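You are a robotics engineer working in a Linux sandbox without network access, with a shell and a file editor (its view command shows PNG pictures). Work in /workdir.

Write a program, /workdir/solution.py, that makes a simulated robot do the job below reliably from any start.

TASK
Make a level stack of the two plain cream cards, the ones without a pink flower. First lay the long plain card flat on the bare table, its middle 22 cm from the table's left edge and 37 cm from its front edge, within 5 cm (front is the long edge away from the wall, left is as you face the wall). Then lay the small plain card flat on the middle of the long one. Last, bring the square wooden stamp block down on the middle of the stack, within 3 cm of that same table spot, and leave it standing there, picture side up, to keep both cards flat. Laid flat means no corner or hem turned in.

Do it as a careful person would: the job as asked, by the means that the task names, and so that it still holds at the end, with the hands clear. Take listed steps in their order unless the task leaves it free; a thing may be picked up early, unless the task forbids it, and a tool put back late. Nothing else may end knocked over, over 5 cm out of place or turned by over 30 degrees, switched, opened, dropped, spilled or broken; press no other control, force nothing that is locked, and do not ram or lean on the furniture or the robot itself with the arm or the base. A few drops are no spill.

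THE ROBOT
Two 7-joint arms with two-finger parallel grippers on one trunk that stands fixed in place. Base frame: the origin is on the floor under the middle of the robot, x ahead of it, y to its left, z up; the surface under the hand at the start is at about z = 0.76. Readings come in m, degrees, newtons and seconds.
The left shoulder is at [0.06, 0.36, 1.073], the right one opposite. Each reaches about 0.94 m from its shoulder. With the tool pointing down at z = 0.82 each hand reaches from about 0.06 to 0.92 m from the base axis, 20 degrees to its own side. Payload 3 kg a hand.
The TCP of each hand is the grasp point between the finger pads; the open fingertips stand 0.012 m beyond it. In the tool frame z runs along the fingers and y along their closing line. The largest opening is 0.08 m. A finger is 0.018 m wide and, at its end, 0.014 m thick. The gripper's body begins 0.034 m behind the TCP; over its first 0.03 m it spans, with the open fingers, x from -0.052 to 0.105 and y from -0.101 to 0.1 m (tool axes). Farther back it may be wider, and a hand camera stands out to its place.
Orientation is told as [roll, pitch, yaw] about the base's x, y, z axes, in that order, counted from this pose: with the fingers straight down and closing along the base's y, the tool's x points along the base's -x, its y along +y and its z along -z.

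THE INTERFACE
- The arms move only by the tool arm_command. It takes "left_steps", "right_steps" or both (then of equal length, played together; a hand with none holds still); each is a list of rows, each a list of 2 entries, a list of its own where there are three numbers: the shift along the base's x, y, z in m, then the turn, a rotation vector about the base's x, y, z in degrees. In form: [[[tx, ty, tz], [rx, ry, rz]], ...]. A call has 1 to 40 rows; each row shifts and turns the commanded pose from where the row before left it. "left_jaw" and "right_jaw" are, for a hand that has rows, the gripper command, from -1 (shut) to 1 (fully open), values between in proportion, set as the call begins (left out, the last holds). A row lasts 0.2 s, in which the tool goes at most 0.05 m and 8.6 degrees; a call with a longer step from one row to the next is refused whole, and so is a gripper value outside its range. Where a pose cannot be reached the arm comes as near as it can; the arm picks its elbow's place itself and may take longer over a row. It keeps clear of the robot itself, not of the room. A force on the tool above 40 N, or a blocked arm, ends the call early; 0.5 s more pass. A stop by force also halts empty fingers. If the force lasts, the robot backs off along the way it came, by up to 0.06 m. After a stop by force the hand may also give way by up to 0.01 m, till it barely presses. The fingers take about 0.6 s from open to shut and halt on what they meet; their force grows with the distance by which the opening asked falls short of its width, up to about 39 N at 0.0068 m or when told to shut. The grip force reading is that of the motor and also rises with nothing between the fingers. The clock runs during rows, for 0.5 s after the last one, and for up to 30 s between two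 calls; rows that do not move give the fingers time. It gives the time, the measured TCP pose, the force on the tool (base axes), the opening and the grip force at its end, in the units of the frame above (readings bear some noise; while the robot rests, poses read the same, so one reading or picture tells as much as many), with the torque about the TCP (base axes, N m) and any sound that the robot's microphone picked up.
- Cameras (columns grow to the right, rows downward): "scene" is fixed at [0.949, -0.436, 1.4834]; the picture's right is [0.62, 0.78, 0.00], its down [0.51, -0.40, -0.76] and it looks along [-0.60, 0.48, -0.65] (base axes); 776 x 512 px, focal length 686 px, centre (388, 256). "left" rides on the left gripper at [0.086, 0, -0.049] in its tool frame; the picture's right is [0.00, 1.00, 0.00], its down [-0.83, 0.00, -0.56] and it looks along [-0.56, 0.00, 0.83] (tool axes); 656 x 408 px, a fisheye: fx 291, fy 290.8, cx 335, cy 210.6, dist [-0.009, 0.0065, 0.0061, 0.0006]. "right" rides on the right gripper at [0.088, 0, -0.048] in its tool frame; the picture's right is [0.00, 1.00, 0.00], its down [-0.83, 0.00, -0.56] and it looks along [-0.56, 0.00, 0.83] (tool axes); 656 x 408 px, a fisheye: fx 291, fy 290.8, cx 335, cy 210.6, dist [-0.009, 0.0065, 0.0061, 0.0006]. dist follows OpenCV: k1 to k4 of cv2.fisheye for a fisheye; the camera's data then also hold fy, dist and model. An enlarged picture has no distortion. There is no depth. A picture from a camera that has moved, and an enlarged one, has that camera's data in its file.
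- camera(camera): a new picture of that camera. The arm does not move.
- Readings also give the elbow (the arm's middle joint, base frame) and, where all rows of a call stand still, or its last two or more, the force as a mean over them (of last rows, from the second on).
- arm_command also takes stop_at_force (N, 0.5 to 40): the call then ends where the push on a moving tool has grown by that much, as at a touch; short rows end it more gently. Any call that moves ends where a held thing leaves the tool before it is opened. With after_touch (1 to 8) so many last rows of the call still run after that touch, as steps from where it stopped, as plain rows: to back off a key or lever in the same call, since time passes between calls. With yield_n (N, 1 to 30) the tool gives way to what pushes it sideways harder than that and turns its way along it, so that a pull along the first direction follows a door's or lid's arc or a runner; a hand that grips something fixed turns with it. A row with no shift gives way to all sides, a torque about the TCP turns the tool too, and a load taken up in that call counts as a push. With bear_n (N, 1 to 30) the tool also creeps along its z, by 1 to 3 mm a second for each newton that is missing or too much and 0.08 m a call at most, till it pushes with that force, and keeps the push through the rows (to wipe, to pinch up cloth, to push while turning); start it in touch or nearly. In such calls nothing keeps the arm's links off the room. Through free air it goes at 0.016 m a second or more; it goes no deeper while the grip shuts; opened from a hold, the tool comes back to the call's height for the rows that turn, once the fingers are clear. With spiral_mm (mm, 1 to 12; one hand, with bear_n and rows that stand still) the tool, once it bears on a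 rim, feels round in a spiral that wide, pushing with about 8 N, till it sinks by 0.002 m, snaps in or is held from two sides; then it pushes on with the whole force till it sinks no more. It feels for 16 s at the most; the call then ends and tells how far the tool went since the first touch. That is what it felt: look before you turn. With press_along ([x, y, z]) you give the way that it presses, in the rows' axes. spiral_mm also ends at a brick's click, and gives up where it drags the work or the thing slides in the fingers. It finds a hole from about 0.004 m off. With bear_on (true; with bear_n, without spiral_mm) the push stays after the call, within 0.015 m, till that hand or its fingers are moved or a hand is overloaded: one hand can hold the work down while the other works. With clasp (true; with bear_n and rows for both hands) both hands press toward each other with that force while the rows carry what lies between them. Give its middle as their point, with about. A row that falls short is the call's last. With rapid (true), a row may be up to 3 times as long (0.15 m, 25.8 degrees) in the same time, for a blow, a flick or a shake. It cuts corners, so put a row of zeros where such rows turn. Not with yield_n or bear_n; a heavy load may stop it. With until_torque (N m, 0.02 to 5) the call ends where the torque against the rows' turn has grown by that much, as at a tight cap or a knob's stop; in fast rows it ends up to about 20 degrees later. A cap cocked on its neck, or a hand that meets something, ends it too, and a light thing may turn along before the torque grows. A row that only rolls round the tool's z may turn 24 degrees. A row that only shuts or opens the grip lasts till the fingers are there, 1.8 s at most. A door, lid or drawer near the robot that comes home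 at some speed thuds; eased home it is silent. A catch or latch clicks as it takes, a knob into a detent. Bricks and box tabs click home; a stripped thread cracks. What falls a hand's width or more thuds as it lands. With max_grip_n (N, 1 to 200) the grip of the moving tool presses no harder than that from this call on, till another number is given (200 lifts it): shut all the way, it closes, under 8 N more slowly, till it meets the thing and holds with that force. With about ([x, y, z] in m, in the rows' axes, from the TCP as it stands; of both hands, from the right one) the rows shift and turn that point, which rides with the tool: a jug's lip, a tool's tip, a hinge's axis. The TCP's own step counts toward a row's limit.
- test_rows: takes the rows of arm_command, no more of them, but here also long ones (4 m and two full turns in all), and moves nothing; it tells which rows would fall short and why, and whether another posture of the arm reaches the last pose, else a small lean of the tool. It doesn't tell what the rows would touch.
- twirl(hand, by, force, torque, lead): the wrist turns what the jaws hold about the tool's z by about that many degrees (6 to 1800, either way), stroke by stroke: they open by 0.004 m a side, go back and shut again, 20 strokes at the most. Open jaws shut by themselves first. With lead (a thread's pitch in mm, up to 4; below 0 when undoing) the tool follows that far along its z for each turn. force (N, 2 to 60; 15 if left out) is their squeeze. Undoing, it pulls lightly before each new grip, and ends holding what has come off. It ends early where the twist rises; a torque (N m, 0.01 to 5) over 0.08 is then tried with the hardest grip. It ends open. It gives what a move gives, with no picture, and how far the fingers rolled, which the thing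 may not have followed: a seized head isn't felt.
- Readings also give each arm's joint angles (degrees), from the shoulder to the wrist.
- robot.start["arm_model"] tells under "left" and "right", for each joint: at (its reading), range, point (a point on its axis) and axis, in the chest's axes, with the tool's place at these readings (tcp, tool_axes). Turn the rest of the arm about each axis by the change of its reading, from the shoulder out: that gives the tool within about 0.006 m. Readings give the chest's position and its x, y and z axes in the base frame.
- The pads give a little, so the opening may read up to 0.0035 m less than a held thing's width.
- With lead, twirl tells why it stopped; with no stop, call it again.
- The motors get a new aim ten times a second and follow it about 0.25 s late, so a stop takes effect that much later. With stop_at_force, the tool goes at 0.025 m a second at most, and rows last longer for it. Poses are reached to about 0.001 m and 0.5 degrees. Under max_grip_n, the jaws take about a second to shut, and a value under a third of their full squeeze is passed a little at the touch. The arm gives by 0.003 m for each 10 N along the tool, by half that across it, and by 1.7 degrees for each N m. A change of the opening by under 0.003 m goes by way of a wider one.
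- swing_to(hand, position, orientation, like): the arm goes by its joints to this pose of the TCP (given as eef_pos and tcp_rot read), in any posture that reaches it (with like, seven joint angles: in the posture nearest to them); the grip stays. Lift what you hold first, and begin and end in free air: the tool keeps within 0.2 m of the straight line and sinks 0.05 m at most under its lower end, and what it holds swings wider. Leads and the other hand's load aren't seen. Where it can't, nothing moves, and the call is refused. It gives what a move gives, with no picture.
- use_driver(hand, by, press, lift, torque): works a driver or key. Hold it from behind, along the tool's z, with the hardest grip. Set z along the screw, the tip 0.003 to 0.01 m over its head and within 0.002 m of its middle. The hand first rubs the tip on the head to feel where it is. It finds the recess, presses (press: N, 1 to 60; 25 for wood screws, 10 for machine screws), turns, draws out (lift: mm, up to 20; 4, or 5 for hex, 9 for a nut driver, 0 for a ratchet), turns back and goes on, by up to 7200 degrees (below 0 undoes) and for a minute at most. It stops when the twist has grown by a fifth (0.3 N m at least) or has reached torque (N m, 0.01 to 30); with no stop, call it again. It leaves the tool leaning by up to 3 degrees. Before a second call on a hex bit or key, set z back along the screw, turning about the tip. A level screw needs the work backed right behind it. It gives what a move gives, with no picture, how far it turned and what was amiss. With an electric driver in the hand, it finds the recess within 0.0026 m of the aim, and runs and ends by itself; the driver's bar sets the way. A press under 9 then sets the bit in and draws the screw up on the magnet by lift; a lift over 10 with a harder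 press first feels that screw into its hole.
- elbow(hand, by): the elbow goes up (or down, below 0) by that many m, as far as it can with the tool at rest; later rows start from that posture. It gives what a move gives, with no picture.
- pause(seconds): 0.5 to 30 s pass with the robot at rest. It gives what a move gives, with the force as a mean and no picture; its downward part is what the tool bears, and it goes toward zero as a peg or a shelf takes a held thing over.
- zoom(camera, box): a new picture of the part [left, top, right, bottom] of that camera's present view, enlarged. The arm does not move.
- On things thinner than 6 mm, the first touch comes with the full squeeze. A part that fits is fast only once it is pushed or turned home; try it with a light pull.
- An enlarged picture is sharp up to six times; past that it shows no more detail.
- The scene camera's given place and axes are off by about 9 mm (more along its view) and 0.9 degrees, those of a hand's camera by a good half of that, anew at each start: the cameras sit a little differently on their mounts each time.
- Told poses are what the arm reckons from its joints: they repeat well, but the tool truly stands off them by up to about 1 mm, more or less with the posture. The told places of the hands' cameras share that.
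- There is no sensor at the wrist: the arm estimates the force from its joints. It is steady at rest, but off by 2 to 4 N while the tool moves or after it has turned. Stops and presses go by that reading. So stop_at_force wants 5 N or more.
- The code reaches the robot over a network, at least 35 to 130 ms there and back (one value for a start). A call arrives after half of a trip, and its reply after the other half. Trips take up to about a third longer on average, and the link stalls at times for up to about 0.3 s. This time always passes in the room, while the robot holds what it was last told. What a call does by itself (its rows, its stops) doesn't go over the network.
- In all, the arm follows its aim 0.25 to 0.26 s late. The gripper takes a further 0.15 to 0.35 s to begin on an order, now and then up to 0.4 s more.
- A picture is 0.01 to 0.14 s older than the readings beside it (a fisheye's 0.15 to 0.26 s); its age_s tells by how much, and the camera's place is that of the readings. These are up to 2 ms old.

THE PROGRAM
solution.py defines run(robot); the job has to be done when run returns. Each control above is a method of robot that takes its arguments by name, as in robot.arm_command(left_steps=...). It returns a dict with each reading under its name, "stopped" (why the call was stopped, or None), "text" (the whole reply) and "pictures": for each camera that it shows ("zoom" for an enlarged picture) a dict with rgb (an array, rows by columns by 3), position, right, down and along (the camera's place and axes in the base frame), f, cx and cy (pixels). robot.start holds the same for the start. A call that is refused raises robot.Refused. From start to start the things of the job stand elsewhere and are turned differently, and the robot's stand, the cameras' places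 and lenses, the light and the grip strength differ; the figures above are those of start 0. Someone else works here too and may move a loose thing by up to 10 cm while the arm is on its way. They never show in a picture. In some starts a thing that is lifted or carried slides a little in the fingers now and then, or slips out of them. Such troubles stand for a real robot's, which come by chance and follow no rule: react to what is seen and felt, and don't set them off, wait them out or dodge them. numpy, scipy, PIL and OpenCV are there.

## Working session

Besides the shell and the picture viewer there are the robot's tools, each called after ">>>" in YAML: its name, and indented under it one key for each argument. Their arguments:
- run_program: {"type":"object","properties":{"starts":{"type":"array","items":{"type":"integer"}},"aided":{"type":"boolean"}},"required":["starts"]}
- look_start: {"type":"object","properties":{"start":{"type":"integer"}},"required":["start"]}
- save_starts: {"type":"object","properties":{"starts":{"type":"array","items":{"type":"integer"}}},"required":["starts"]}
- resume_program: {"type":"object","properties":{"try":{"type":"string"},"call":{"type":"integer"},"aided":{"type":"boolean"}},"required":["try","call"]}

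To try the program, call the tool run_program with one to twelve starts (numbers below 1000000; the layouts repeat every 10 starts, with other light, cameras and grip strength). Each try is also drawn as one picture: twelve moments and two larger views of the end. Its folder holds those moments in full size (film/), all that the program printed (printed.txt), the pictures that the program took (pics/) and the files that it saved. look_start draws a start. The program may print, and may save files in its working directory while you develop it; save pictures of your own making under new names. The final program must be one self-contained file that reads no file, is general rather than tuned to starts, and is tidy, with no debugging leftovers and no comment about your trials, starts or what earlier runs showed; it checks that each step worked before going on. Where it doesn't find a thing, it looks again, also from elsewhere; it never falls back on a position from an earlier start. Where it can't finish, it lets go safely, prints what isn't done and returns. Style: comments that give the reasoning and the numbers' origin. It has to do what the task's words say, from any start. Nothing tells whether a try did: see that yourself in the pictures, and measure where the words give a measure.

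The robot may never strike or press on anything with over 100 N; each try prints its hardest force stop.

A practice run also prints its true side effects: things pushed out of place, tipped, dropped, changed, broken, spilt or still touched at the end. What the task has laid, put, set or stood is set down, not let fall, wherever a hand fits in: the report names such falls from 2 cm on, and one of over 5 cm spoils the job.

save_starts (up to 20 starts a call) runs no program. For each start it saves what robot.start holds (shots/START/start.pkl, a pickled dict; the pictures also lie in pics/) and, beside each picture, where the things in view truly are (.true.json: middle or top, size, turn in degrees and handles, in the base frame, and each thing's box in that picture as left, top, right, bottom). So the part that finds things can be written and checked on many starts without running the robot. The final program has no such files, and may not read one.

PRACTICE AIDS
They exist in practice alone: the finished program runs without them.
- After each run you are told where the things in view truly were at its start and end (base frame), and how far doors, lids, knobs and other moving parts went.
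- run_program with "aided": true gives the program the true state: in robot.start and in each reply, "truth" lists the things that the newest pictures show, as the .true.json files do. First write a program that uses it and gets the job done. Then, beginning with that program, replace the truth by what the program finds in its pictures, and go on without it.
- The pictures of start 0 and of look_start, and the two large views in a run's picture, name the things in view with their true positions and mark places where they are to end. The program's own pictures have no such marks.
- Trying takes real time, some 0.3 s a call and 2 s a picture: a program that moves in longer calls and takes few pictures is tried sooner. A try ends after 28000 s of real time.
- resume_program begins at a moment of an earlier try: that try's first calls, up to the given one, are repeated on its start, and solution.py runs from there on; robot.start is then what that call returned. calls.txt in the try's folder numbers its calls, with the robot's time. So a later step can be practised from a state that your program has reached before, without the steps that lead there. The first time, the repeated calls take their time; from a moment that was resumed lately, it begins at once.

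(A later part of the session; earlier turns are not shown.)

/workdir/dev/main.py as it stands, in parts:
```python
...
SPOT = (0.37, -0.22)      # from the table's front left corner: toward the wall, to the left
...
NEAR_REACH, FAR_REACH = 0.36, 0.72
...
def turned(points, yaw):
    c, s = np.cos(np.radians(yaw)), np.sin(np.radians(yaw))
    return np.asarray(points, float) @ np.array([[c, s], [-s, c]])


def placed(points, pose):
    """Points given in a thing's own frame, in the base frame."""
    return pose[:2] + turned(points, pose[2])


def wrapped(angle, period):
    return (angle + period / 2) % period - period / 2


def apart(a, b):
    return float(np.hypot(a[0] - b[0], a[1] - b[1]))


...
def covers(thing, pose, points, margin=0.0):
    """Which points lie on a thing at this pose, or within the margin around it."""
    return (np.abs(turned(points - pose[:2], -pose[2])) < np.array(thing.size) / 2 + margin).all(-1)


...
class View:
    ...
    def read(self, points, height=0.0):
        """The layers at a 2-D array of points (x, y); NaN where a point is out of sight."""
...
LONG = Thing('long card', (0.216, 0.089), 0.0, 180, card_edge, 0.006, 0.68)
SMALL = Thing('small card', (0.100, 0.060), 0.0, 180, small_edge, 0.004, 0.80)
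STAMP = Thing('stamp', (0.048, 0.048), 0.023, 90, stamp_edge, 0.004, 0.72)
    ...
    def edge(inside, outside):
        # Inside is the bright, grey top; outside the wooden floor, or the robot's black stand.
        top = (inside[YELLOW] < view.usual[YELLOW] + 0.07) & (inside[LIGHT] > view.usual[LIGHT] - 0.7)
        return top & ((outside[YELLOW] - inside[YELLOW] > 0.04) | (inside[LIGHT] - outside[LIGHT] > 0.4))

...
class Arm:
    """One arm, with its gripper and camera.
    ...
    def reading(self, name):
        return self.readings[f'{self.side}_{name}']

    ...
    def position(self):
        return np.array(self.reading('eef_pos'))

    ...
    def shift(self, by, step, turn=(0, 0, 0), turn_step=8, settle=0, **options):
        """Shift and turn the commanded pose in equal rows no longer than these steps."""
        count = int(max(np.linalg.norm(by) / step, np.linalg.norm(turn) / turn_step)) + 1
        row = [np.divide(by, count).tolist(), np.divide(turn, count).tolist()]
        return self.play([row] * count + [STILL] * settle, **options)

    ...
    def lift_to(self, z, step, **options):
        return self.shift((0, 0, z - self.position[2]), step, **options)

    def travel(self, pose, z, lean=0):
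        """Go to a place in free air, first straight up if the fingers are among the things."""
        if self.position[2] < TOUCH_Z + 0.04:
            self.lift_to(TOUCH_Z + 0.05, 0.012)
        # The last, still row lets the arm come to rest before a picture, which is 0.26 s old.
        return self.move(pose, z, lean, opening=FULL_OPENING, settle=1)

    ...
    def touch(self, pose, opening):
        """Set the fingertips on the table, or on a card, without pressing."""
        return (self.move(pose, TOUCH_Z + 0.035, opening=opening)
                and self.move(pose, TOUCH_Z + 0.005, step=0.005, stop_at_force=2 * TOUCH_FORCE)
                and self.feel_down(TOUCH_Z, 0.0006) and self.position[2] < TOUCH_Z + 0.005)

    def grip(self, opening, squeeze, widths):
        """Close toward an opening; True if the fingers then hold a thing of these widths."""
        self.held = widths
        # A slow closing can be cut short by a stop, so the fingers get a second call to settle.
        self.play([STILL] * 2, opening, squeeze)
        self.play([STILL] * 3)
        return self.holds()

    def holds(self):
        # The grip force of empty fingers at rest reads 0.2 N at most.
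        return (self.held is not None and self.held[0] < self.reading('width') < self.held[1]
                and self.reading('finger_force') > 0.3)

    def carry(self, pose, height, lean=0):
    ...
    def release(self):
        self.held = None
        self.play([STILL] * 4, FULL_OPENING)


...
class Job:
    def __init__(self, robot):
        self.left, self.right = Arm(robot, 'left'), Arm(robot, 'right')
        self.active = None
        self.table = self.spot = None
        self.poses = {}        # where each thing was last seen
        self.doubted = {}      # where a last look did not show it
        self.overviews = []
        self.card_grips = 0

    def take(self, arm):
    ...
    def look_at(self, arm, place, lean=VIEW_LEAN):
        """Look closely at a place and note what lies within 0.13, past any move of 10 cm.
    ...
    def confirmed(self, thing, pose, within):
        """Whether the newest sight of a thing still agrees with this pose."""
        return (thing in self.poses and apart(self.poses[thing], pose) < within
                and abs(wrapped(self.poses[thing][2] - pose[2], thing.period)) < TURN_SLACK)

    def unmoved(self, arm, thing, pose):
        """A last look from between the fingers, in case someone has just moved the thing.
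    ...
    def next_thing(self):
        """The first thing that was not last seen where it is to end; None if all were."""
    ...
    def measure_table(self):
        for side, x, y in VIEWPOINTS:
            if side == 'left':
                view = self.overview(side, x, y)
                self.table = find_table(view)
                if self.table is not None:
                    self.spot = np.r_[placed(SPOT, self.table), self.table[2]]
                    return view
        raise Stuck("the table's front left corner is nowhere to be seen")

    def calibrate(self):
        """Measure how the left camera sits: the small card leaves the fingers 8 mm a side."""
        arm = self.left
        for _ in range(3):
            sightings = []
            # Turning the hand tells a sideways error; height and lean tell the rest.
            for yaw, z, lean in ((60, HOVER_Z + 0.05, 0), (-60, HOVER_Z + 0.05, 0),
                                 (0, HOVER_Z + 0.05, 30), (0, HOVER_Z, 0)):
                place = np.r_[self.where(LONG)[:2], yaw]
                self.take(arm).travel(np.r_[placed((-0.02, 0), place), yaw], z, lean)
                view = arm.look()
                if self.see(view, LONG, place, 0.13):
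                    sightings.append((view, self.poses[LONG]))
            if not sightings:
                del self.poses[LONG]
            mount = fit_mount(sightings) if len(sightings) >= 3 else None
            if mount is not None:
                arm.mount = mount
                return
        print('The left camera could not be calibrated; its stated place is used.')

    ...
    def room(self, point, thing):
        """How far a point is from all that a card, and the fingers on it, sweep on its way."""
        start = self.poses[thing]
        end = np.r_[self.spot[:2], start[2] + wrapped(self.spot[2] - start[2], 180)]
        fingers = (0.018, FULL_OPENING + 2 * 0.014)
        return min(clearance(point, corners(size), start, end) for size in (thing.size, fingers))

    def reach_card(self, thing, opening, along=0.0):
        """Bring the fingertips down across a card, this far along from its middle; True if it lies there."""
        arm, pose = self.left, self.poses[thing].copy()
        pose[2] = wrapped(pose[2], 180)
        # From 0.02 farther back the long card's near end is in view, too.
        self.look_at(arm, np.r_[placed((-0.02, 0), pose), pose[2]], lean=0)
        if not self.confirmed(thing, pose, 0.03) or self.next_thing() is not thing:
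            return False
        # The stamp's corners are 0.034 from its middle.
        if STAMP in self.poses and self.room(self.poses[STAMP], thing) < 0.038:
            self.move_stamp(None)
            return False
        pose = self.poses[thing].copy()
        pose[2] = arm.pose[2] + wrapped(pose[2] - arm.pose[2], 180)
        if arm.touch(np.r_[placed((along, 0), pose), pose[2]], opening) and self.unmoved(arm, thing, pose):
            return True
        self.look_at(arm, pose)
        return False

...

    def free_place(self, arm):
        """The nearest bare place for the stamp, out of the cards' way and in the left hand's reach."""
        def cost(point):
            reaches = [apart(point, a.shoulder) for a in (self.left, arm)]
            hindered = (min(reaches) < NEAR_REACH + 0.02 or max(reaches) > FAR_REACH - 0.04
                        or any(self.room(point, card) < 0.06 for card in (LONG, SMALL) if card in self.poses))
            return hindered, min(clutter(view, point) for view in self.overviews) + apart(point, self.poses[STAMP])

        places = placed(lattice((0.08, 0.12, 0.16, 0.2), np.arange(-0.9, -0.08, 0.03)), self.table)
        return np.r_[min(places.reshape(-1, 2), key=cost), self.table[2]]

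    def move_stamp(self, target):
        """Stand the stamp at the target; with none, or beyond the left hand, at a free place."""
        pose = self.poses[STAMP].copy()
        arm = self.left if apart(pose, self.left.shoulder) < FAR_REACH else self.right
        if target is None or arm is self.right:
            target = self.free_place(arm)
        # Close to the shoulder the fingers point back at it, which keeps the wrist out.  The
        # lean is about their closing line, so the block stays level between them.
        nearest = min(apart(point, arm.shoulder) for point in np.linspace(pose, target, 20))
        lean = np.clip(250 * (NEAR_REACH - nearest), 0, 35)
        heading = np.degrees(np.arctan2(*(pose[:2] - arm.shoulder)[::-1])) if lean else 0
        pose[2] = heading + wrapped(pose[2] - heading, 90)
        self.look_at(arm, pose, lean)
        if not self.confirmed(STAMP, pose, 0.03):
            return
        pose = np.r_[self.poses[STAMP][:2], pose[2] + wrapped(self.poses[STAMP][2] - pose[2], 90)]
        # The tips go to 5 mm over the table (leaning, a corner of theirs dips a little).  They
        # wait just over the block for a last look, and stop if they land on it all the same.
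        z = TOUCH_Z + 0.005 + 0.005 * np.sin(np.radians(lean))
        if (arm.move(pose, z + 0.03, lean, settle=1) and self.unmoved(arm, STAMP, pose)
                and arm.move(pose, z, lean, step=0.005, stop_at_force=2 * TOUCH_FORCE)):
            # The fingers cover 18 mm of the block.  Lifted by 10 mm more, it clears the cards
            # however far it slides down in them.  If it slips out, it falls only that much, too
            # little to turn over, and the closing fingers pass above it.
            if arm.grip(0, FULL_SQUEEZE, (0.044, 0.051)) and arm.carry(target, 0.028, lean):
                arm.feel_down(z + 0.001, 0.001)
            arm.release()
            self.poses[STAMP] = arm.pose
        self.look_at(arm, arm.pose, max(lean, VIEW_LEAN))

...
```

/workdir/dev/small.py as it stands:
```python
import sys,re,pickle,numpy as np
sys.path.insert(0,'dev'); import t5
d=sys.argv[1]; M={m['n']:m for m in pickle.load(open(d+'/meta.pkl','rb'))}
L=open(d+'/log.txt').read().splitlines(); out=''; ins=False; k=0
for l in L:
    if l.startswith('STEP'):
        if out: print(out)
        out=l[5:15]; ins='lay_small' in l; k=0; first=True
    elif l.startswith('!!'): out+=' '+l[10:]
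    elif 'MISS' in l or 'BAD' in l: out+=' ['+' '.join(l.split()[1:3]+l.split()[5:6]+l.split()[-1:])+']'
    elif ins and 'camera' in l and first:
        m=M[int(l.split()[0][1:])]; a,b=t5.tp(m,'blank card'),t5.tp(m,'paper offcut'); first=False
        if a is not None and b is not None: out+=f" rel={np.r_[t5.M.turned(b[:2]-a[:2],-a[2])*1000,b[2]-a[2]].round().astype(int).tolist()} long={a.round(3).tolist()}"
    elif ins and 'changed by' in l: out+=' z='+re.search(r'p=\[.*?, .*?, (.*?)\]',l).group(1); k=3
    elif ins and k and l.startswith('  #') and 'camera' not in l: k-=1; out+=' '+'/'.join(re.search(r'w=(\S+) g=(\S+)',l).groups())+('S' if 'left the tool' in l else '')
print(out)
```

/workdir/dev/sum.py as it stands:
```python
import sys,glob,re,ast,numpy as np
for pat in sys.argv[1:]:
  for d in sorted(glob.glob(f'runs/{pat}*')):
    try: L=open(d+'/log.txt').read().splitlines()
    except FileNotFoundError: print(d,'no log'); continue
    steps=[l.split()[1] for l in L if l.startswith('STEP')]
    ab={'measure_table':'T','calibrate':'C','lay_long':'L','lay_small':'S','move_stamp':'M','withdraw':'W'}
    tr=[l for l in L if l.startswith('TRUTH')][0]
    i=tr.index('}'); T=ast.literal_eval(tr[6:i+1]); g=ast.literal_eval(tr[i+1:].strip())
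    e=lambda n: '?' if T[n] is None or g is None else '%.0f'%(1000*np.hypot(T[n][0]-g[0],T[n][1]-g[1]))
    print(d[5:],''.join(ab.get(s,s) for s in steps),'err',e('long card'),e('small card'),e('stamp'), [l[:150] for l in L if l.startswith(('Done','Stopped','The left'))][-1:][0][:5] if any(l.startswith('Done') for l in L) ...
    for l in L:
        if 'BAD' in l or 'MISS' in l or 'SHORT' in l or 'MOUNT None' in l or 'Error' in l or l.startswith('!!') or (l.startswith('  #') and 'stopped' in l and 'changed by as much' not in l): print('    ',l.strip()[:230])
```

>>> run_program:
  starts: [28,16,19]
  aided: true

```text
start 28: the program ran to its end; ended at 145 s after 85 calls; force stops 1, the hardest at 40 N; side effects: none; picture: runs/022_start28/film.png
truly, at the start (base frame, m): blank card middle [0.37, 0.13, 0.76], its own corners [[0.261, 0.17, 0.76], [0.264, 0.082, 0.76], [0.479, 0.089, 0.76], [0.476, 0.178, 0.76]], 100% lying open; table left side top [0.58, 0.28, 0.76], turned -90.0 degrees; paper offcut middle [0.35, -0.03, 0.76], its own corners [[0.304, 0.006, 0.76], [0.297, -0.054, 0.76], [0.396, -0.066, 0.76], [0.403, -0.006, 0.76]], 100% lying open; rose rubber stamp middle [0.232, -0.219, 0.771], turned -10.0 degrees; white lamp head middle [0.796, 0.134, 1.188], turned to -0.0 degrees (shut 0.0, open 35.0); porcelain palette middle [0.679, -0.166, 0.771], turned -55.0 degrees; cutting mat middle [0.701, -0.25, 0.761], turned -90.0 degrees; pink ink pad lid middle [0.762, 0.245, 0.774], turned -87.0 degrees; green ink pad lid middle [0.762, 0.34, 0.774], turned -94.0 degrees; pink ink pad middle [0.762, 0.245, 0.767], turned -87.0 degrees; green ink pad middle [0.762, 0.34, 0.767], turned -94.0 degrees; stamped flower card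 middle [0.643, -0.322, 0.763], its own corners [[0.535, -0.278, 0.763], [0.536, -0.367, 0.763], [0.752, -0.365, 0.763], [0.751, -0.277, 0.763]], 100% lying open; blue ink pad lid middle [0.762, 0.435, 0.774], turned -88.0 degrees; blue ink pad middle [0.762, 0.435, 0.767], turned -88.0 degrees
truly, at the end (base frame, m): blank card middle [0.37, 0.13, 0.76], its own corners [[0.261, 0.17, 0.76], [0.264, 0.082, 0.76], [0.479, 0.089, 0.76], [0.476, 0.178, 0.76]], 100% lying open; table left side top [0.58, 0.28, 0.76], turned -90.0 degrees; paper offcut middle [0.35, -0.03, 0.76], its own corners [[0.304, 0.005, 0.76], [0.297, -0.052, 0.76], [0.396, -0.065, 0.76], [0.403, -0.009, 0.76]], 100% lying open; rose rubber stamp middle [0.232, -0.219, 0.771], turned -10.0 degrees; porcelain palette middle [0.679, -0.166, 0.771], turned -55.0 degrees; white lamp head middle [0.796, 0.134, 1.188], turned to -0.0 degrees (shut 0.0, open 35.0); cutting mat middle [0.701, -0.25, 0.761], turned -90.0 degrees; stamped flower card middle [0.643, -0.322, 0.763], its own corners [[0.535, -0.278, 0.763], [0.536, -0.367, 0.763], [0.752, -0.365, 0.763], [0.751, -0.277, 0.763]], 100% lying open; pink ink pad lid middle [0.762, 0.245, 0.774], turned -87.0 degrees; pink ink pad middle [0.762, 0.245, 0.767], turned -87.0 degrees
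truly, parts that move: white lamp head turns from 0 (shut) to 35 (open) degrees: -0 at the start, -0 to -0 on the way, -0 at the end

start 16: the program ran to its end; ended at 171 s after 97 calls; force stops 0; side effects: none; picture: runs/022_start16/film.png
truly, at the start (base frame, m): blank card middle [0.42, -0.02, 0.76], its own corners [[0.311, 0.02, 0.76], [0.314, -0.068, 0.76], [0.529, -0.061, 0.76], [0.526, 0.028, 0.76]], 100% lying open; table left side top [0.63, 0.13, 0.76], turned -90.0 degrees; paper offcut middle [0.4, -0.18, 0.76], its own corners [[0.354, -0.144, 0.76], [0.347, -0.204, 0.76], [0.446, -0.216, 0.76], [0.453, -0.156, 0.76]], 100% lying open; rose rubber stamp middle [0.293, -0.375, 0.771], turned -132.0 degrees; green ink pad lid middle [0.812, 0.19, 0.774], turned -94.0 degrees; porcelain palette middle [0.729, -0.316, 0.771], turned -55.0 degrees; green ink pad middle [0.812, 0.19, 0.767], turned -94.0 degrees; blue ink pad lid middle [0.812, 0.285, 0.774], turned -88.0 degrees; blue ink pad middle [0.812, 0.285, 0.767], turned -88.0 degrees; pink ink pad lid middle [0.812, 0.095, 0.774], turned -87.0 degrees; pink ink pad middle [0.812, 0.095, 0.767], turned -87.0 degrees; cutting mat middle [0.751, -0.4, 0.761], turned -90.0 degrees; stamped flower card middle [0.693, -0.472, 0.763], its own corners [[0.585, -0.428, 0.763], [0.586, -0.517, 0.763], [0.802, -0.515, 0.763], [0.801, -0.427, 0.763]], 100% lying open; white lamp head middle [0.846, -0.016, 1.188], turned to -0.0 degrees (shut 0.0, open 35.0); orange ink cap middle [0.975, 0.212, 0.822], turned -85.0 degrees; purple ink cap middle [0.975, 0.178, 0.822], turned -88.0 degrees
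truly, at the end (base frame, m): blank card middle [0.42, -0.02, 0.76], its own corners [[0.311, 0.02, 0.76], [0.314, -0.068, 0.76], [0.529, -0.061, 0.76], [0.526, 0.028, 0.76]], 100% lying open; table left side top [0.63, 0.13, 0.76], turned -90.0 degrees; paper offcut middle [0.4, -0.18, 0.76], its own corners [[0.353, -0.145, 0.76], [0.347, -0.202, 0.76], [0.446, -0.214, 0.76], [0.452, -0.157, 0.76]], 100% lying open; rose rubber stamp middle [0.293, -0.375, 0.771], turned -132.0 degrees; porcelain palette middle [0.729, -0.316, 0.771], turned -55.0 degrees; cutting mat middle [0.751, -0.4, 0.761], turned -90.0 degrees; stamped flower card middle [0.693, -0.472, 0.763], its own corners [[0.585, -0.428, 0.763], [0.586, -0.517, 0.763], [0.802, -0.515, 0.763], [0.801, -0.427, 0.763]], 100% lying open; water brush head middle [0.768, -0.521, 0.77], turned -178.0 degrees; white lamp head middle [0.846, -0.016, 1.188], turned to -0.0 degrees (shut 0.0, open 35.0)
truly, parts that move: white lamp head turns from 0 (shut) to 35 (open) degrees: -0 at the start, -0 to -0 on the way, -0 at the end

start 19: the program ran to its end; ended at 157 s after 97 calls; force stops 1, the hardest at 40 N; side effects: none; picture: runs/022_start19/film.png
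truly, at the start (base frame, m): blank card middle [0.37, 0.03, 0.76], its own corners [[0.261, 0.07, 0.76], [0.264, -0.018, 0.76], [0.479, -0.011, 0.76], [0.476, 0.078, 0.76]], 100% lying open; table left side top [0.58, 0.18, 0.76], turned -90.0 degrees; paper offcut middle [0.35, -0.13, 0.76], its own corners [[0.304, -0.094, 0.76], [0.297, -0.154, 0.76], [0.396, -0.166, 0.76], [0.403, -0.106, 0.76]], 100% lying open; rose rubber stamp middle [0.389, -0.207, 0.771], turned -15.0 degrees; green ink pad lid middle [0.762, 0.24, 0.774], turned -94.0 degrees; white lamp head middle [0.796, 0.034, 1.188], turned to -0.0 degrees (shut 0.0, open 35.0); green ink pad middle [0.762, 0.24, 0.767], turned -94.0 degrees; blue ink pad lid middle [0.762, 0.335, 0.774], turned -88.0 degrees; pink ink pad lid middle [0.762, 0.145, 0.774], turned -87.0 degrees; porcelain palette middle [0.679, -0.266, 0.771], turned -55.0 degrees; blue ink pad middle [0.762, 0.335, 0.767], turned -88.0 degrees; pink ink pad middle [0.762, 0.145, 0.767], turned -87.0 degrees; cutting mat middle [0.701, -0.35, 0.761], turned -90.0 degrees; stamped flower card middle [0.643, -0.422, 0.763], its own corners [[0.535, -0.378, 0.763], [0.536, -0.467, 0.763], [0.752, -0.465, 0.763], [0.751, -0.377, 0.763]], 100% lying open
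truly, at the end (base frame, m): blank card middle [0.37, 0.03, 0.76], its own corners [[0.261, 0.07, 0.76], [0.264, -0.018, 0.76], [0.479, -0.011, 0.76], [0.476, 0.078, 0.76]], 100% lying open; table left side top [0.58, 0.18, 0.76], turned -90.0 degrees; paper offcut middle [0.351, -0.129, 0.76], its own corners [[0.305, -0.096, 0.76], [0.299, -0.151, 0.76], [0.398, -0.164, 0.76], [0.404, -0.106, 0.76]], 100% lying open; rose rubber stamp middle [0.404, -0.213, 0.771], turned -29.0 degrees; porcelain palette middle [0.679, -0.266, 0.771], turned -55.0 degrees; white lamp head middle [0.796, 0.034, 1.188], turned to -0.0 degrees (shut 0.0, open 35.0); cutting mat middle [0.701, -0.35, 0.761], turned -90.0 degrees; stamped flower card middle [0.643, -0.422, 0.763], its own corners [[0.535, -0.378, 0.763], [0.536, -0.467, 0.763], [0.752, -0.465, 0.763], [0.751, -0.377, 0.763]], 100% lying open
truly, parts that move: white lamp head turns from 0 (shut) to 35 (open) degrees: -0 at the start, -0 to -0 on the way, -0 at the end
```

```bash
cd /workdir && for d in runs/022_*; do echo $d; paste -sd'|' $d/log.txt; done
```

```text
runs/022_start16
shut dx=0.0 2.2s 61.4/1.8 61.4/1.4|deep dx=0.0 1.9s 61.6/0.8 61.6/0.2|shut dx=0.0 2.0s 59.3/2.1 59.3/1.7|deep dx=0.0 2.5s 58.8/1.4 58.8/1.7|shut dx=0.0 2.1s 58.2/1.8 58.2/1.5|deep dx=-0.036 2.2s 60.6/1.9 60.6/1.2|shut dx=-0.036 2.2s 60.1/1.8 60.1/1.2|deep dx=-0.036 2.2s 59.3/1.8 59.0/1.3|shut dx=-0.036 3.0s 59.3/0.5 59.3/0.6|deep dx=-0.036 2.5s 58.8/1.5 58.8/1.7|shut dx=-0.036 2.5s 58.2/1.8 58.0/1.6|deep dx=0.036 1.8s 61.4/1.0 61.4/1.1|shut dx=0.036 3.4s 60.3/2.1 60.3/1.7|deep dx=0.036 2.5s 59.0/2.0 58.8/1.8|shut dx=0.036 3.7s 59.0/1.0 59.0/1.2|deep dx=0.036 2.3s 58.5/1.8 58.2/1.5
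runs/022_start19
shut dx=0.0 1.8s 61.3/1.7 61.3/1.6|deep dx=0.0 2.5s 59.9/2.9 59.9/2.1|shut dx=0.0 1.9s 60.2/1.1 60.2/0.9|deep dx=0.0 2.4s 58.8/2.3 58.5/1.6|shut dx=0.0 2.3s 58.0/1.5 58.0/2.1|deep dx=-0.036 2.2s 61.3/1.0 61.3/0.6|shut dx=-0.036 1.7s 61.6/1.1 61.6/0.3|deep dx=-0.036 2.8s 59.1/2.0 58.8/1.7|shut dx=-0.036 2.9s 59.1/0.2 59.1/0.3|deep dx=-0.036 3.1s 56.6/2.1 56.6/1.6|shut dx=0.036 2.3s 61.0/1.4 61.0/1.4|deep dx=0.036 2.2s 60.5/1.6 60.5/1.0|shut dx=0.036 2.1s 60.5/0.7 60.5/0.4|deep dx=0.036 2.4s 59.9/2.0 59.9/2.1|shut dx=0.036 1.0s 75.0/0.0S 72.8/0.1|deep dx=0.036 2.1s 58.2/2.1 58.2/2.4
runs/022_start28
shut dx=0.0 2.0s 61.6/1.2 61.6/1.5|deep dx=0.0 2.0s 59.3/2.4 59.3/2.0|shut dx=0.0 2.4s 58.9/1.4 58.9/1.2|deep dx=0.0 2.7s 58.9/0.8 58.9/0.1|shut dx=0.0 3.5s 58.5/1.8 58.1/1.7|deep dx=-0.036 1.8s 59.3/1.5 59.3/1.9|shut dx=-0.036 2.4s 58.9/2.1 58.9/1.2|deep dx=-0.036 2.4s 58.5/0.8 58.5/1.0|shut dx=-0.036 2.4s 58.1/2.2 58.1/1.0|deep dx=0.036 1.0s 72.2/0.0S 74.1/0.0|shut dx=0.036 2.4s 61.6/1.0 61.6/0.8|deep dx=0.036 3.2s 60.0/1.8 60.0/1.6|shut dx=0.036 3.0s 59.3/2.2 59.3/1.6|deep dx=0.036 2.6s 57.8/1.8 57.8/1.6
```

```bash
cd /workdir && python - <<'E'
s=open('dev/main.py').read()
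def R(a,b):
    global s
    assert s.count(a)==1,(s.count(a),a); s=s.replace(a,b)
R("""        # The grip force of empty fingers at rest reads 0.2 N at most.
        return (self.held is not None and self.held[0] < self.reading('width') < self.held[1]
                and self.reading('finger_force') > 0.3)
""","""        return self.held is not None and self.held[0] < self.reading('width') < self.held[1]
""")
R("        self.card_grips = 0\n","")
i=s.index('    def reach_card('); j=s.index('    def free_place(')
s=s[:i]+'''    def reach_card(self, thing, opening, at=(0, 0)):
        """Set the fingertips down across a card, about this point of it; True if it lies there."""
        arm, pose = self.left, self.poses[thing].copy()
        pose[2] = wrapped(pose[2], 180)
        # From 0.02 farther back the long card's near end is in view, too.
        self.look_at(arm, placed_pose((-0.02, 0), pose), lean=0)
        if not self.confirmed(thing, pose, 0.03) or self.next_thing() is not thing:
            return False
        # The stamp's corners are 0.034 from its middle.
        if STAMP in self.poses and self.room(self.poses[STAMP], thing) < 0.038:
            self.move_stamp(None)
            return False
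        pose = aligned(self.poses[thing], pose[2], 180)
        if arm.touch(placed_pose(at, pose), opening) and self.unmoved(arm, thing, pose):
            return True
        self.look_at(arm, pose)
        return False

    def slide_card(self, thing, opening, at, target):
        """Press on this point of a card, and slide the card to the target."""
        arm = self.left
        if not self.reach_card(thing, opening, at):
            return
        # 2 mm deeper, the arm's give makes about 6 N: the pads then drag the card along.
        if arm.shift((0, 0, -0.002), 0.0003):
            x, y, turn = placed_pose(at, target) - arm.pose
            arm.shift((x, y, 0), 0.009, (0, 0, turn), turn_step=2)
        self.poses[thing] = placed_pose(np.negative(at), arm.pose)
        self.look_at(arm, self.poses[thing])

    def lay_long(self):
        # A folded arm presses unevenly, so near its shoulder the far half of the card is used.
        along = np.clip(2 * (NEAR_REACH + 0.02 - apart(self.poses[LONG], self.left.shoulder)), 0, 0.06)
        # At 0.05 the tips are well on the card, and far enough apart to steer it.
        self.slide_card(LONG, 0.05, (along, 0), self.spot)

    def lay_small(self):
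        arm, small, long = self.left, aligned(self.poses[SMALL], 0, 180), self.poses[LONG]
        # Where it has come to lie beside the long card, a finger would stand on that one and so
        # be too high for its edge.  It is then first drawn away by its outer half.
        fingers = placed([(0, -0.045), (0, 0.045)], small)
        if covers(LONG, long, fingers, 0.012).any() and not covers(LONG, long, small[:2]):
            side = np.sign(turned(small[:2] - long[:2], -small[2])[1])
            self.slide_card(SMALL, 0.004, (0, 0.014 * side), placed_pose((0, 0.06 * side), small))
            return
        if not self.reach_card(SMALL, 0.076):
            return
        # The fingers meet the edges at 0.062, and the card dents from about 2 N on.  So they
        # close with 1 N, and no farther than 0.048, in case they ride over an edge.
        floor = arm.position[2]
        if arm.grip(0.048, 1, (0.051, 0.064)):
            # Carried 12 mm high, it clears the long card and has no way to fall.  It is let go
            # 1.5 mm over the long card, which lies 1 mm high, so that the tips don't drag that.
            arm.carry(aligned(self.poses[LONG], 0, 180), 0.012)
            arm.lift_to(floor + 0.0025, 0.003)
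        arm.release()
        self.poses[SMALL] = arm.pose
        self.look_at(arm, arm.pose)

'''+s[j:]
R('''def apart(a, b):''','''def aligned(pose, yaw, period):
    """The same pose of a symmetric thing, told with the turn that is nearest to this yaw."""
    return np.r_[pose[:2], yaw + wrapped(pose[2] - yaw, period)]


def apart(a, b):''')
R('''def wrapped(angle, period):''','''def placed_pose(point, pose):
    """The pose of such a point, turned like the thing."""
    return np.r_[placed(point, pose), pose[2]]


def wrapped(angle, period):''')
R("""        arm, pose = self.left, self.poses[thing].copy()
        pose[2] = wrapped(pose[2], 180)
""","""        arm, pose = self.left, aligned(self.poses[thing], 0, 180)
""")
R("self.spot = np.r_[placed(SPOT, self.table), self.table[2]]","self.spot = placed_pose(SPOT, self.table)")
R("travel(np.r_[placed((-0.02, 0), place), yaw], z, lean)","travel(placed_pose((-0.02, 0), place), z, lean)")
R("""        start = self.poses[thing]
        end = np.r_[self.spot[:2], start[2] + wrapped(self.spot[2] - start[2], 180)]
""","""        start = self.poses[thing]
        end = aligned(self.spot, start[2], 180)
""")
R("        pose = self.poses[STAMP].copy()\n","        pose = self.poses[STAMP]\n")
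R("        pose[2] = heading + wrapped(pose[2] - heading, 90)\n","        pose = aligned(pose, heading, 90)\n")
R("        pose = np.r_[self.poses[STAMP][:2], pose[2] + wrapped(self.poses[STAMP][2] - pose[2], 90)]\n","        pose = aligned(self.poses[STAMP], pose[2], 90)\n")
open('dev/main.py','w').write(s)
E
cat > dev/sc_small.py <<'E'

def scenario(P):
    offs = [(-0.04, -0.07, -4), (0.02, -0.012, 0), (-0.03, -0.05, 0), (0, 0, 30)]
    c0 = Arm.carry
    def carry(self, pose, height, lean=0):
        if height < 0.02 and offs:
            o = offs.pop(0); print('!! forced offset', o); pose = pose + o
        return c0(self, pose, height, lean)
    Arm.carry = carry
E
cat dev/main.py dev/harness.py dev/sc_small.py > solution.py; python -m pyflakes dev/main.py 2>&1 | head
```

```text
python3.13: No module named pyflakes
```

>>> run_program:
  starts: [28,26]
  aided: true

```text
start 28: the program ran to its end; ended at 485 s after 331 calls; force stops 0; side effects: none; picture: runs/023_start28/film.png
truly, at the start (base frame, m): blank card middle [0.37, 0.13, 0.76], its own corners [[0.261, 0.17, 0.76], [0.264, 0.082, 0.76], [0.479, 0.089, 0.76], [0.476, 0.178, 0.76]], 100% lying open; table left side top [0.58, 0.28, 0.76], turned -90.0 degrees; paper offcut middle [0.35, -0.03, 0.76], its own corners [[0.304, 0.006, 0.76], [0.297, -0.054, 0.76], [0.396, -0.066, 0.76], [0.403, -0.006, 0.76]], 100% lying open; rose rubber stamp middle [0.232, -0.219, 0.771], turned -10.0 degrees; white lamp head middle [0.796, 0.134, 1.188], turned to -0.0 degrees (shut 0.0, open 35.0); porcelain palette middle [0.679, -0.166, 0.771], turned -55.0 degrees; cutting mat middle [0.701, -0.25, 0.761], turned -90.0 degrees; pink ink pad lid middle [0.762, 0.245,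 0.774], turned -87.0 degrees; green ink pad lid middle [0.762, 0.34, 0.774], turned -94.0 degrees; pink ink pad middle [0.762, 0.245, 0.767], turned -87.0 degrees; green ink pad middle [0.762, 0.34, 0.767], turned -94.0 degrees; stamped flower card middle [0.643, -0.322, 0.763], its own corners [[0.535, -0.278, 0.763], [0.536, -0.367, 0.763], [0.752, -0.365, 0.763], [0.751, -0.277, 0.763]], 100% lying open; blue ink pad lid middle [0.762, 0.435, 0.774], turned -88.0 degrees; blue ink pad middle [0.762, 0.435, 0.767], turned -88.0 degrees
truly, at the end (base frame, m): blank card middle [0.581, 0.278, 0.76], its own corners [[0.474, 0.322, 0.76], [0.473, 0.234, 0.76], [0.689, 0.234, 0.76], [0.69, 0.322, 0.76]], 100% lying open; table left side top [0.58, 0.28, 0.76], turned -90.0 degrees; paper offcut middle [0.55, 0.222, 0.761], its own corners [[0.509, 0.264, 0.761], [0.494, 0.206, 0.76], [0.591, 0.18, 0.76], [0.606, 0.239, 0.761]], 100% lying open; rose rubber stamp middle [0.232, -0.219, 0.771], turned -10.0 degrees; water brush middle [0.721, -0.441, 0.77], turned -178.0 degrees; stamped flower card middle [0.643, -0.322, 0.763], its own corners [[0.535, -0.278, 0.763], [0.536, -0.367, 0.763], [0.752, -0.365, 0.763], [0.751, -0.277, 0.763]], 100% lying open
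truly, parts that move: white lamp head turns from 0 (shut) to 35 (open) degrees: -0 at the start, -0 to -0 on the way, -0 at the end

start 26: the program ran to its end; ended at 256 s after 150 calls; force stops 0; side effects: none; picture: runs/023_start26/film.png
truly, at the start (base frame, m): blank card middle [0.42, -0.02, 0.76], its own corners [[0.311, 0.02, 0.76], [0.314, -0.068, 0.76], [0.529, -0.061, 0.76], [0.526, 0.028, 0.76]], 100% lying open; table left side top [0.63, 0.13, 0.76], turned -90.0 degrees; paper offcut middle [0.4, -0.18, 0.76], its own corners [[0.354, -0.144, 0.76], [0.347, -0.204, 0.76], [0.446, -0.216, 0.76], [0.453, -0.156, 0.76]], 100% lying open; rose rubber stamp middle [0.293, -0.375, 0.771], turned -132.0 degrees; green ink pad lid middle [0.812, 0.19, 0.774], turned -94.0 degrees; green ink pad middle [0.812, 0.19, 0.767], turned -94.0 degrees; pink ink pad lid middle [0.812, 0.095, 0.774], turned -87.0 degrees; pink ink pad middle [0.812, 0.095, 0.767], turned -87.0 degrees; blue ink pad lid middle [0.812, 0.285, 0.774], turned -88.0 degrees; blue ink pad middle [0.812, 0.285, 0.767], turned -88.0 degrees; porcelain palette middle [0.729, -0.316, 0.771], turned -55.0 degrees; white lamp head middle [0.846, -0.016, 1.188], turned to -0.0 degrees (shut 0.0, open 35.0); cutting mat middle [0.751, -0.4, 0.761], turned -90.0 degrees; stamped flower card middle [0.693, -0.472, 0.763], its own corners [[0.585, -0.428, 0.763], [0.586, -0.517, 0.763], [0.802, -0.515, 0.763], [0.801, -0.427, 0.763]], 100% lying open; purple ink cap middle [0.975, 0.178, 0.822], turned -88.0 degrees; blue ink cap middle [0.975, 0.144, 0.822], turned -97.0 degrees
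truly, at the end (base frame, m): blank card middle [0.627, 0.123, 0.76], its own corners [[0.519, 0.167, 0.76], [0.519, 0.078, 0.76], [0.735, 0.08, 0.76], [0.735, 0.168, 0.76]], 100% lying open; table left side top [0.63, 0.13, 0.76], turned -90.0 degrees; paper offcut middle [0.629, 0.126, 0.761], its own corners [[0.579, 0.155, 0.761], [0.58, 0.095, 0.761], [0.679, 0.097, 0.761], [0.678, 0.157, 0.761]], 100% lying open; rose rubber stamp middle [0.627, 0.126, 0.773], turned -89.0 degrees; stamped flower card middle [0.693, -0.472, 0.763], its own corners [[0.585, -0.428, 0.763], [0.586, -0.517, 0.763], [0.802, -0.515, 0.763], [0.801, -0.427, 0.763]], 100% lying open
truly, parts that move: white lamp head turns from 0 (shut) to 35 (open) degrees: -0 at the start, -0 to -0 on the way, -0 at the end
```

```bash
cd /workdir && for d in runs/023_*; do echo $d; python dev/small.py $d | cut -c1-170 | sed -n 5,22p; done; python dev/sum.py 023 | grep -v '!!' | cut -c1-200
```

```text
runs/023_start26
lay_small rel=[-226, -309, -6] long=[0.628, 0.127, -0.531] z=0.7721 0.0592/1.9 0.0592/2.0 offset (-0.04, -0.07, -4) 0.0592/2.2
lay_small rel=[-40, -69, -4] long=[0.628, 0.127, -0.531] z=0.7734 [NO small s=0.77 MISS] 0.0034/0.1 0.0797/0.0
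lay_small rel=[-40, -70, -4] long=[0.628, 0.127, -0.531] z=0.7732 0.004/0.0 0.004/0.0 0.004/0.2
lay_small rel=[-45, -127, -4] long=[0.628, 0.126, 0.0] z=0.7719 0.0586/1.7 0.0583/1.7 offset (0.02, -0.012, 0) 0.0583/1.6
lay_small rel=[19, -11, 1] long=[0.628, 0.126, 0.0] z=0.7735 0.0515/0.4 0.0515/0.9 offset (-0.03, -0.05, 0) 0.0502/0.0S
lay_small rel=[19, -9, 1] long=[0.628, 0.122, -0.398] z=0.7733 0.0583/0.7 0.0583/1.3 offset (0, 0, 30) 0.057/0.0S
lay_small rel=[19, -12, 0] long=[0.628, 0.125, 0.663] z=0.7731 0.0583/0.9 0.0583/0.9 0.0583/0.9
move_stamp
move_stamp
withdraw
runs/023_start28
lay_small rel=[-225, -312, -6] long=[0.581, 0.278, -1.193] z=0.7723 0.0616/1.2 0.0616/1.4 offset (-0.04, -0.07, -4) 0.0616/0.8
lay_small rel=[-39, -70, -3] long=[0.581, 0.278, -1.193] z=0.7734 [NO small s=0.74 MISS] 0.0042/0.1 0.0794/0.1
lay_small rel=[-39, -70, -3] long=[0.581, 0.278, -1.193] z=0.7731 0.0034/0.0 0.0034/0.0 0.0034/0.1
lay_small rel=[-43, -129, -3] long=[0.581, 0.278, -1.595] z=0.7723 0.0604/1.5 0.06/1.8 offset (0.02, -0.012, 0) 0.06/0.9
lay_small rel=[20, -11, 0] long=[0.581, 0.278, -1.595] z=0.773 0.0589/2.1 0.0585/1.8 offset (-0.03, -0.05, 0) 0.0585/1.8
lay_small rel=[-29, -54, 0] long=[0.581, 0.281, -1.856] z=0.7734 [NO small s=0.75 MISS] 0.0034/0.2 0.0798/0.1
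lay_small rel=[-29, -54, 1] long=[0.581, 0.281, -1.856] z=0.7734 0.0038/0.1 0.0042/0.3 0.0038/0.0
lay_long
lay_small rel=[-29, -53, 1] long=[0.582, 0.277, -0.265] z=0.7734 [NO small s=0.76 MISS] 0.0038/0.1 0.0802/0.1
lay_small rel=[-29, -53, 0] long=[0.582, 0.276, -0.398] z=0.7733 0.0034/0.1 0.0034/0.0 0.0034/0.1
lay_long
lay_small rel=[-29, -53, 0] long=[0.581, 0.277, -0.398] z=0.7735 [NO small s=0.74 MISS] 0.0038/0.1 0.0798/0.1
lay_small rel=[-29, -53, 0] long=[0.581, 0.277, -0.398] z=0.7733 0.0034/0.0 0.0034/0.0 0.0034/0.1
lay_long
lay_small rel=[-29, -54, -3] long=[0.581, 0.277, -0.928] z=0.7733 [NO small s=0.69 MISS] 0.0042/0.0 0.0802/0.1
lay_small rel=[-29, -54, -3] long=[0.581, 0.277, -0.928] z=0.7732 0.0034/0.1 0.0034/0.1 0.0034/0.1
lay_long
lay_small rel=[-30, -55, -6] long=[0.581, 0.276, -1.329] z=0.7734 [NO small s=0.71 MISS] 0.0038/0.1 0.0798/0.1
023_start26 TCTLSSSSSSSMMW err 8 4 5 Done:
     SEE NO small card reach=0.01 s=0.77 p=[ 0.59   0.061 -2.426] err=[1.8 3.3 1.6] MISS
     #84 t=137.3 l n=4 p=[0.647, 0.1138, 0.7768] r=[0.0, -0.1, -1.1] F=[-0.5, 0.2, 0.0] w=0.0502 g=0.0 stopped in row 3 (left hand): the held thing left the tool; the commanded pose is now the measu
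     #98 t=158.0 l n=4 p=[0.6473, 0.1133, 0.7777] r=[0.1, 0.1, -0.7] F=[-0.3, -1.8, -1.2] w=0.057 g=0.0 stopped in row 3 (left hand): the held thing left the tool; the commanded pose is now the measu
023_start28 TCTLSSSSSSSLSSLSSLSSLSSLSSLSSLSSLW err 2 65 608 ['Stopped: it does not come right, however often it is done again. Not done: the small card on its middle; the stamp on the stack.']
     SEE NO small card reach=0.01 s=0.74 p=[ 0.54   0.209 -7.216] err=[-1.2  0.4 -2.6] MISS
     SEE NO small card reach=0.01 s=0.75 p=[ 0.55   0.228 -3.006] err=[-0.7 -0.  -1.8] MISS
     SEE NO small card reach=0.01 s=0.76 p=[0.553 0.223 0.019] err=[-0.   0.2 -0.3] MISS
     SEE NO small card reach=0.01 s=0.74 p=[ 0.552  0.224 -1.492] err=[ 0.1  0.2 -1.5] MISS
     SEE NO small card reach=0.01 s=0.69 p=[ 0.55   0.225 -3.431] err=[-0.4  1.6  0.9] MISS
     SEE NO small card reach=0.01 s=0.71 p=[ 0.549  0.223 -6.198] err=[-1.   1.2  0.7] MISS
     SEE NO small card reach=0.01 s=0.79 p=[  0.549   0.217 -10.142] err=[-0.3 -0.4 -1.5] MISS
     SEE NO small card reach=0.01 s=0.71 p=[  0.549   0.222 -10.651] err=[-1.1  0.8 -0.5] MISS
     SEE NO small card reach=0.01 s=0.74 p=[  0.549   0.224 -11.259] err=[-0.2  1.6 -0.2] MISS
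```

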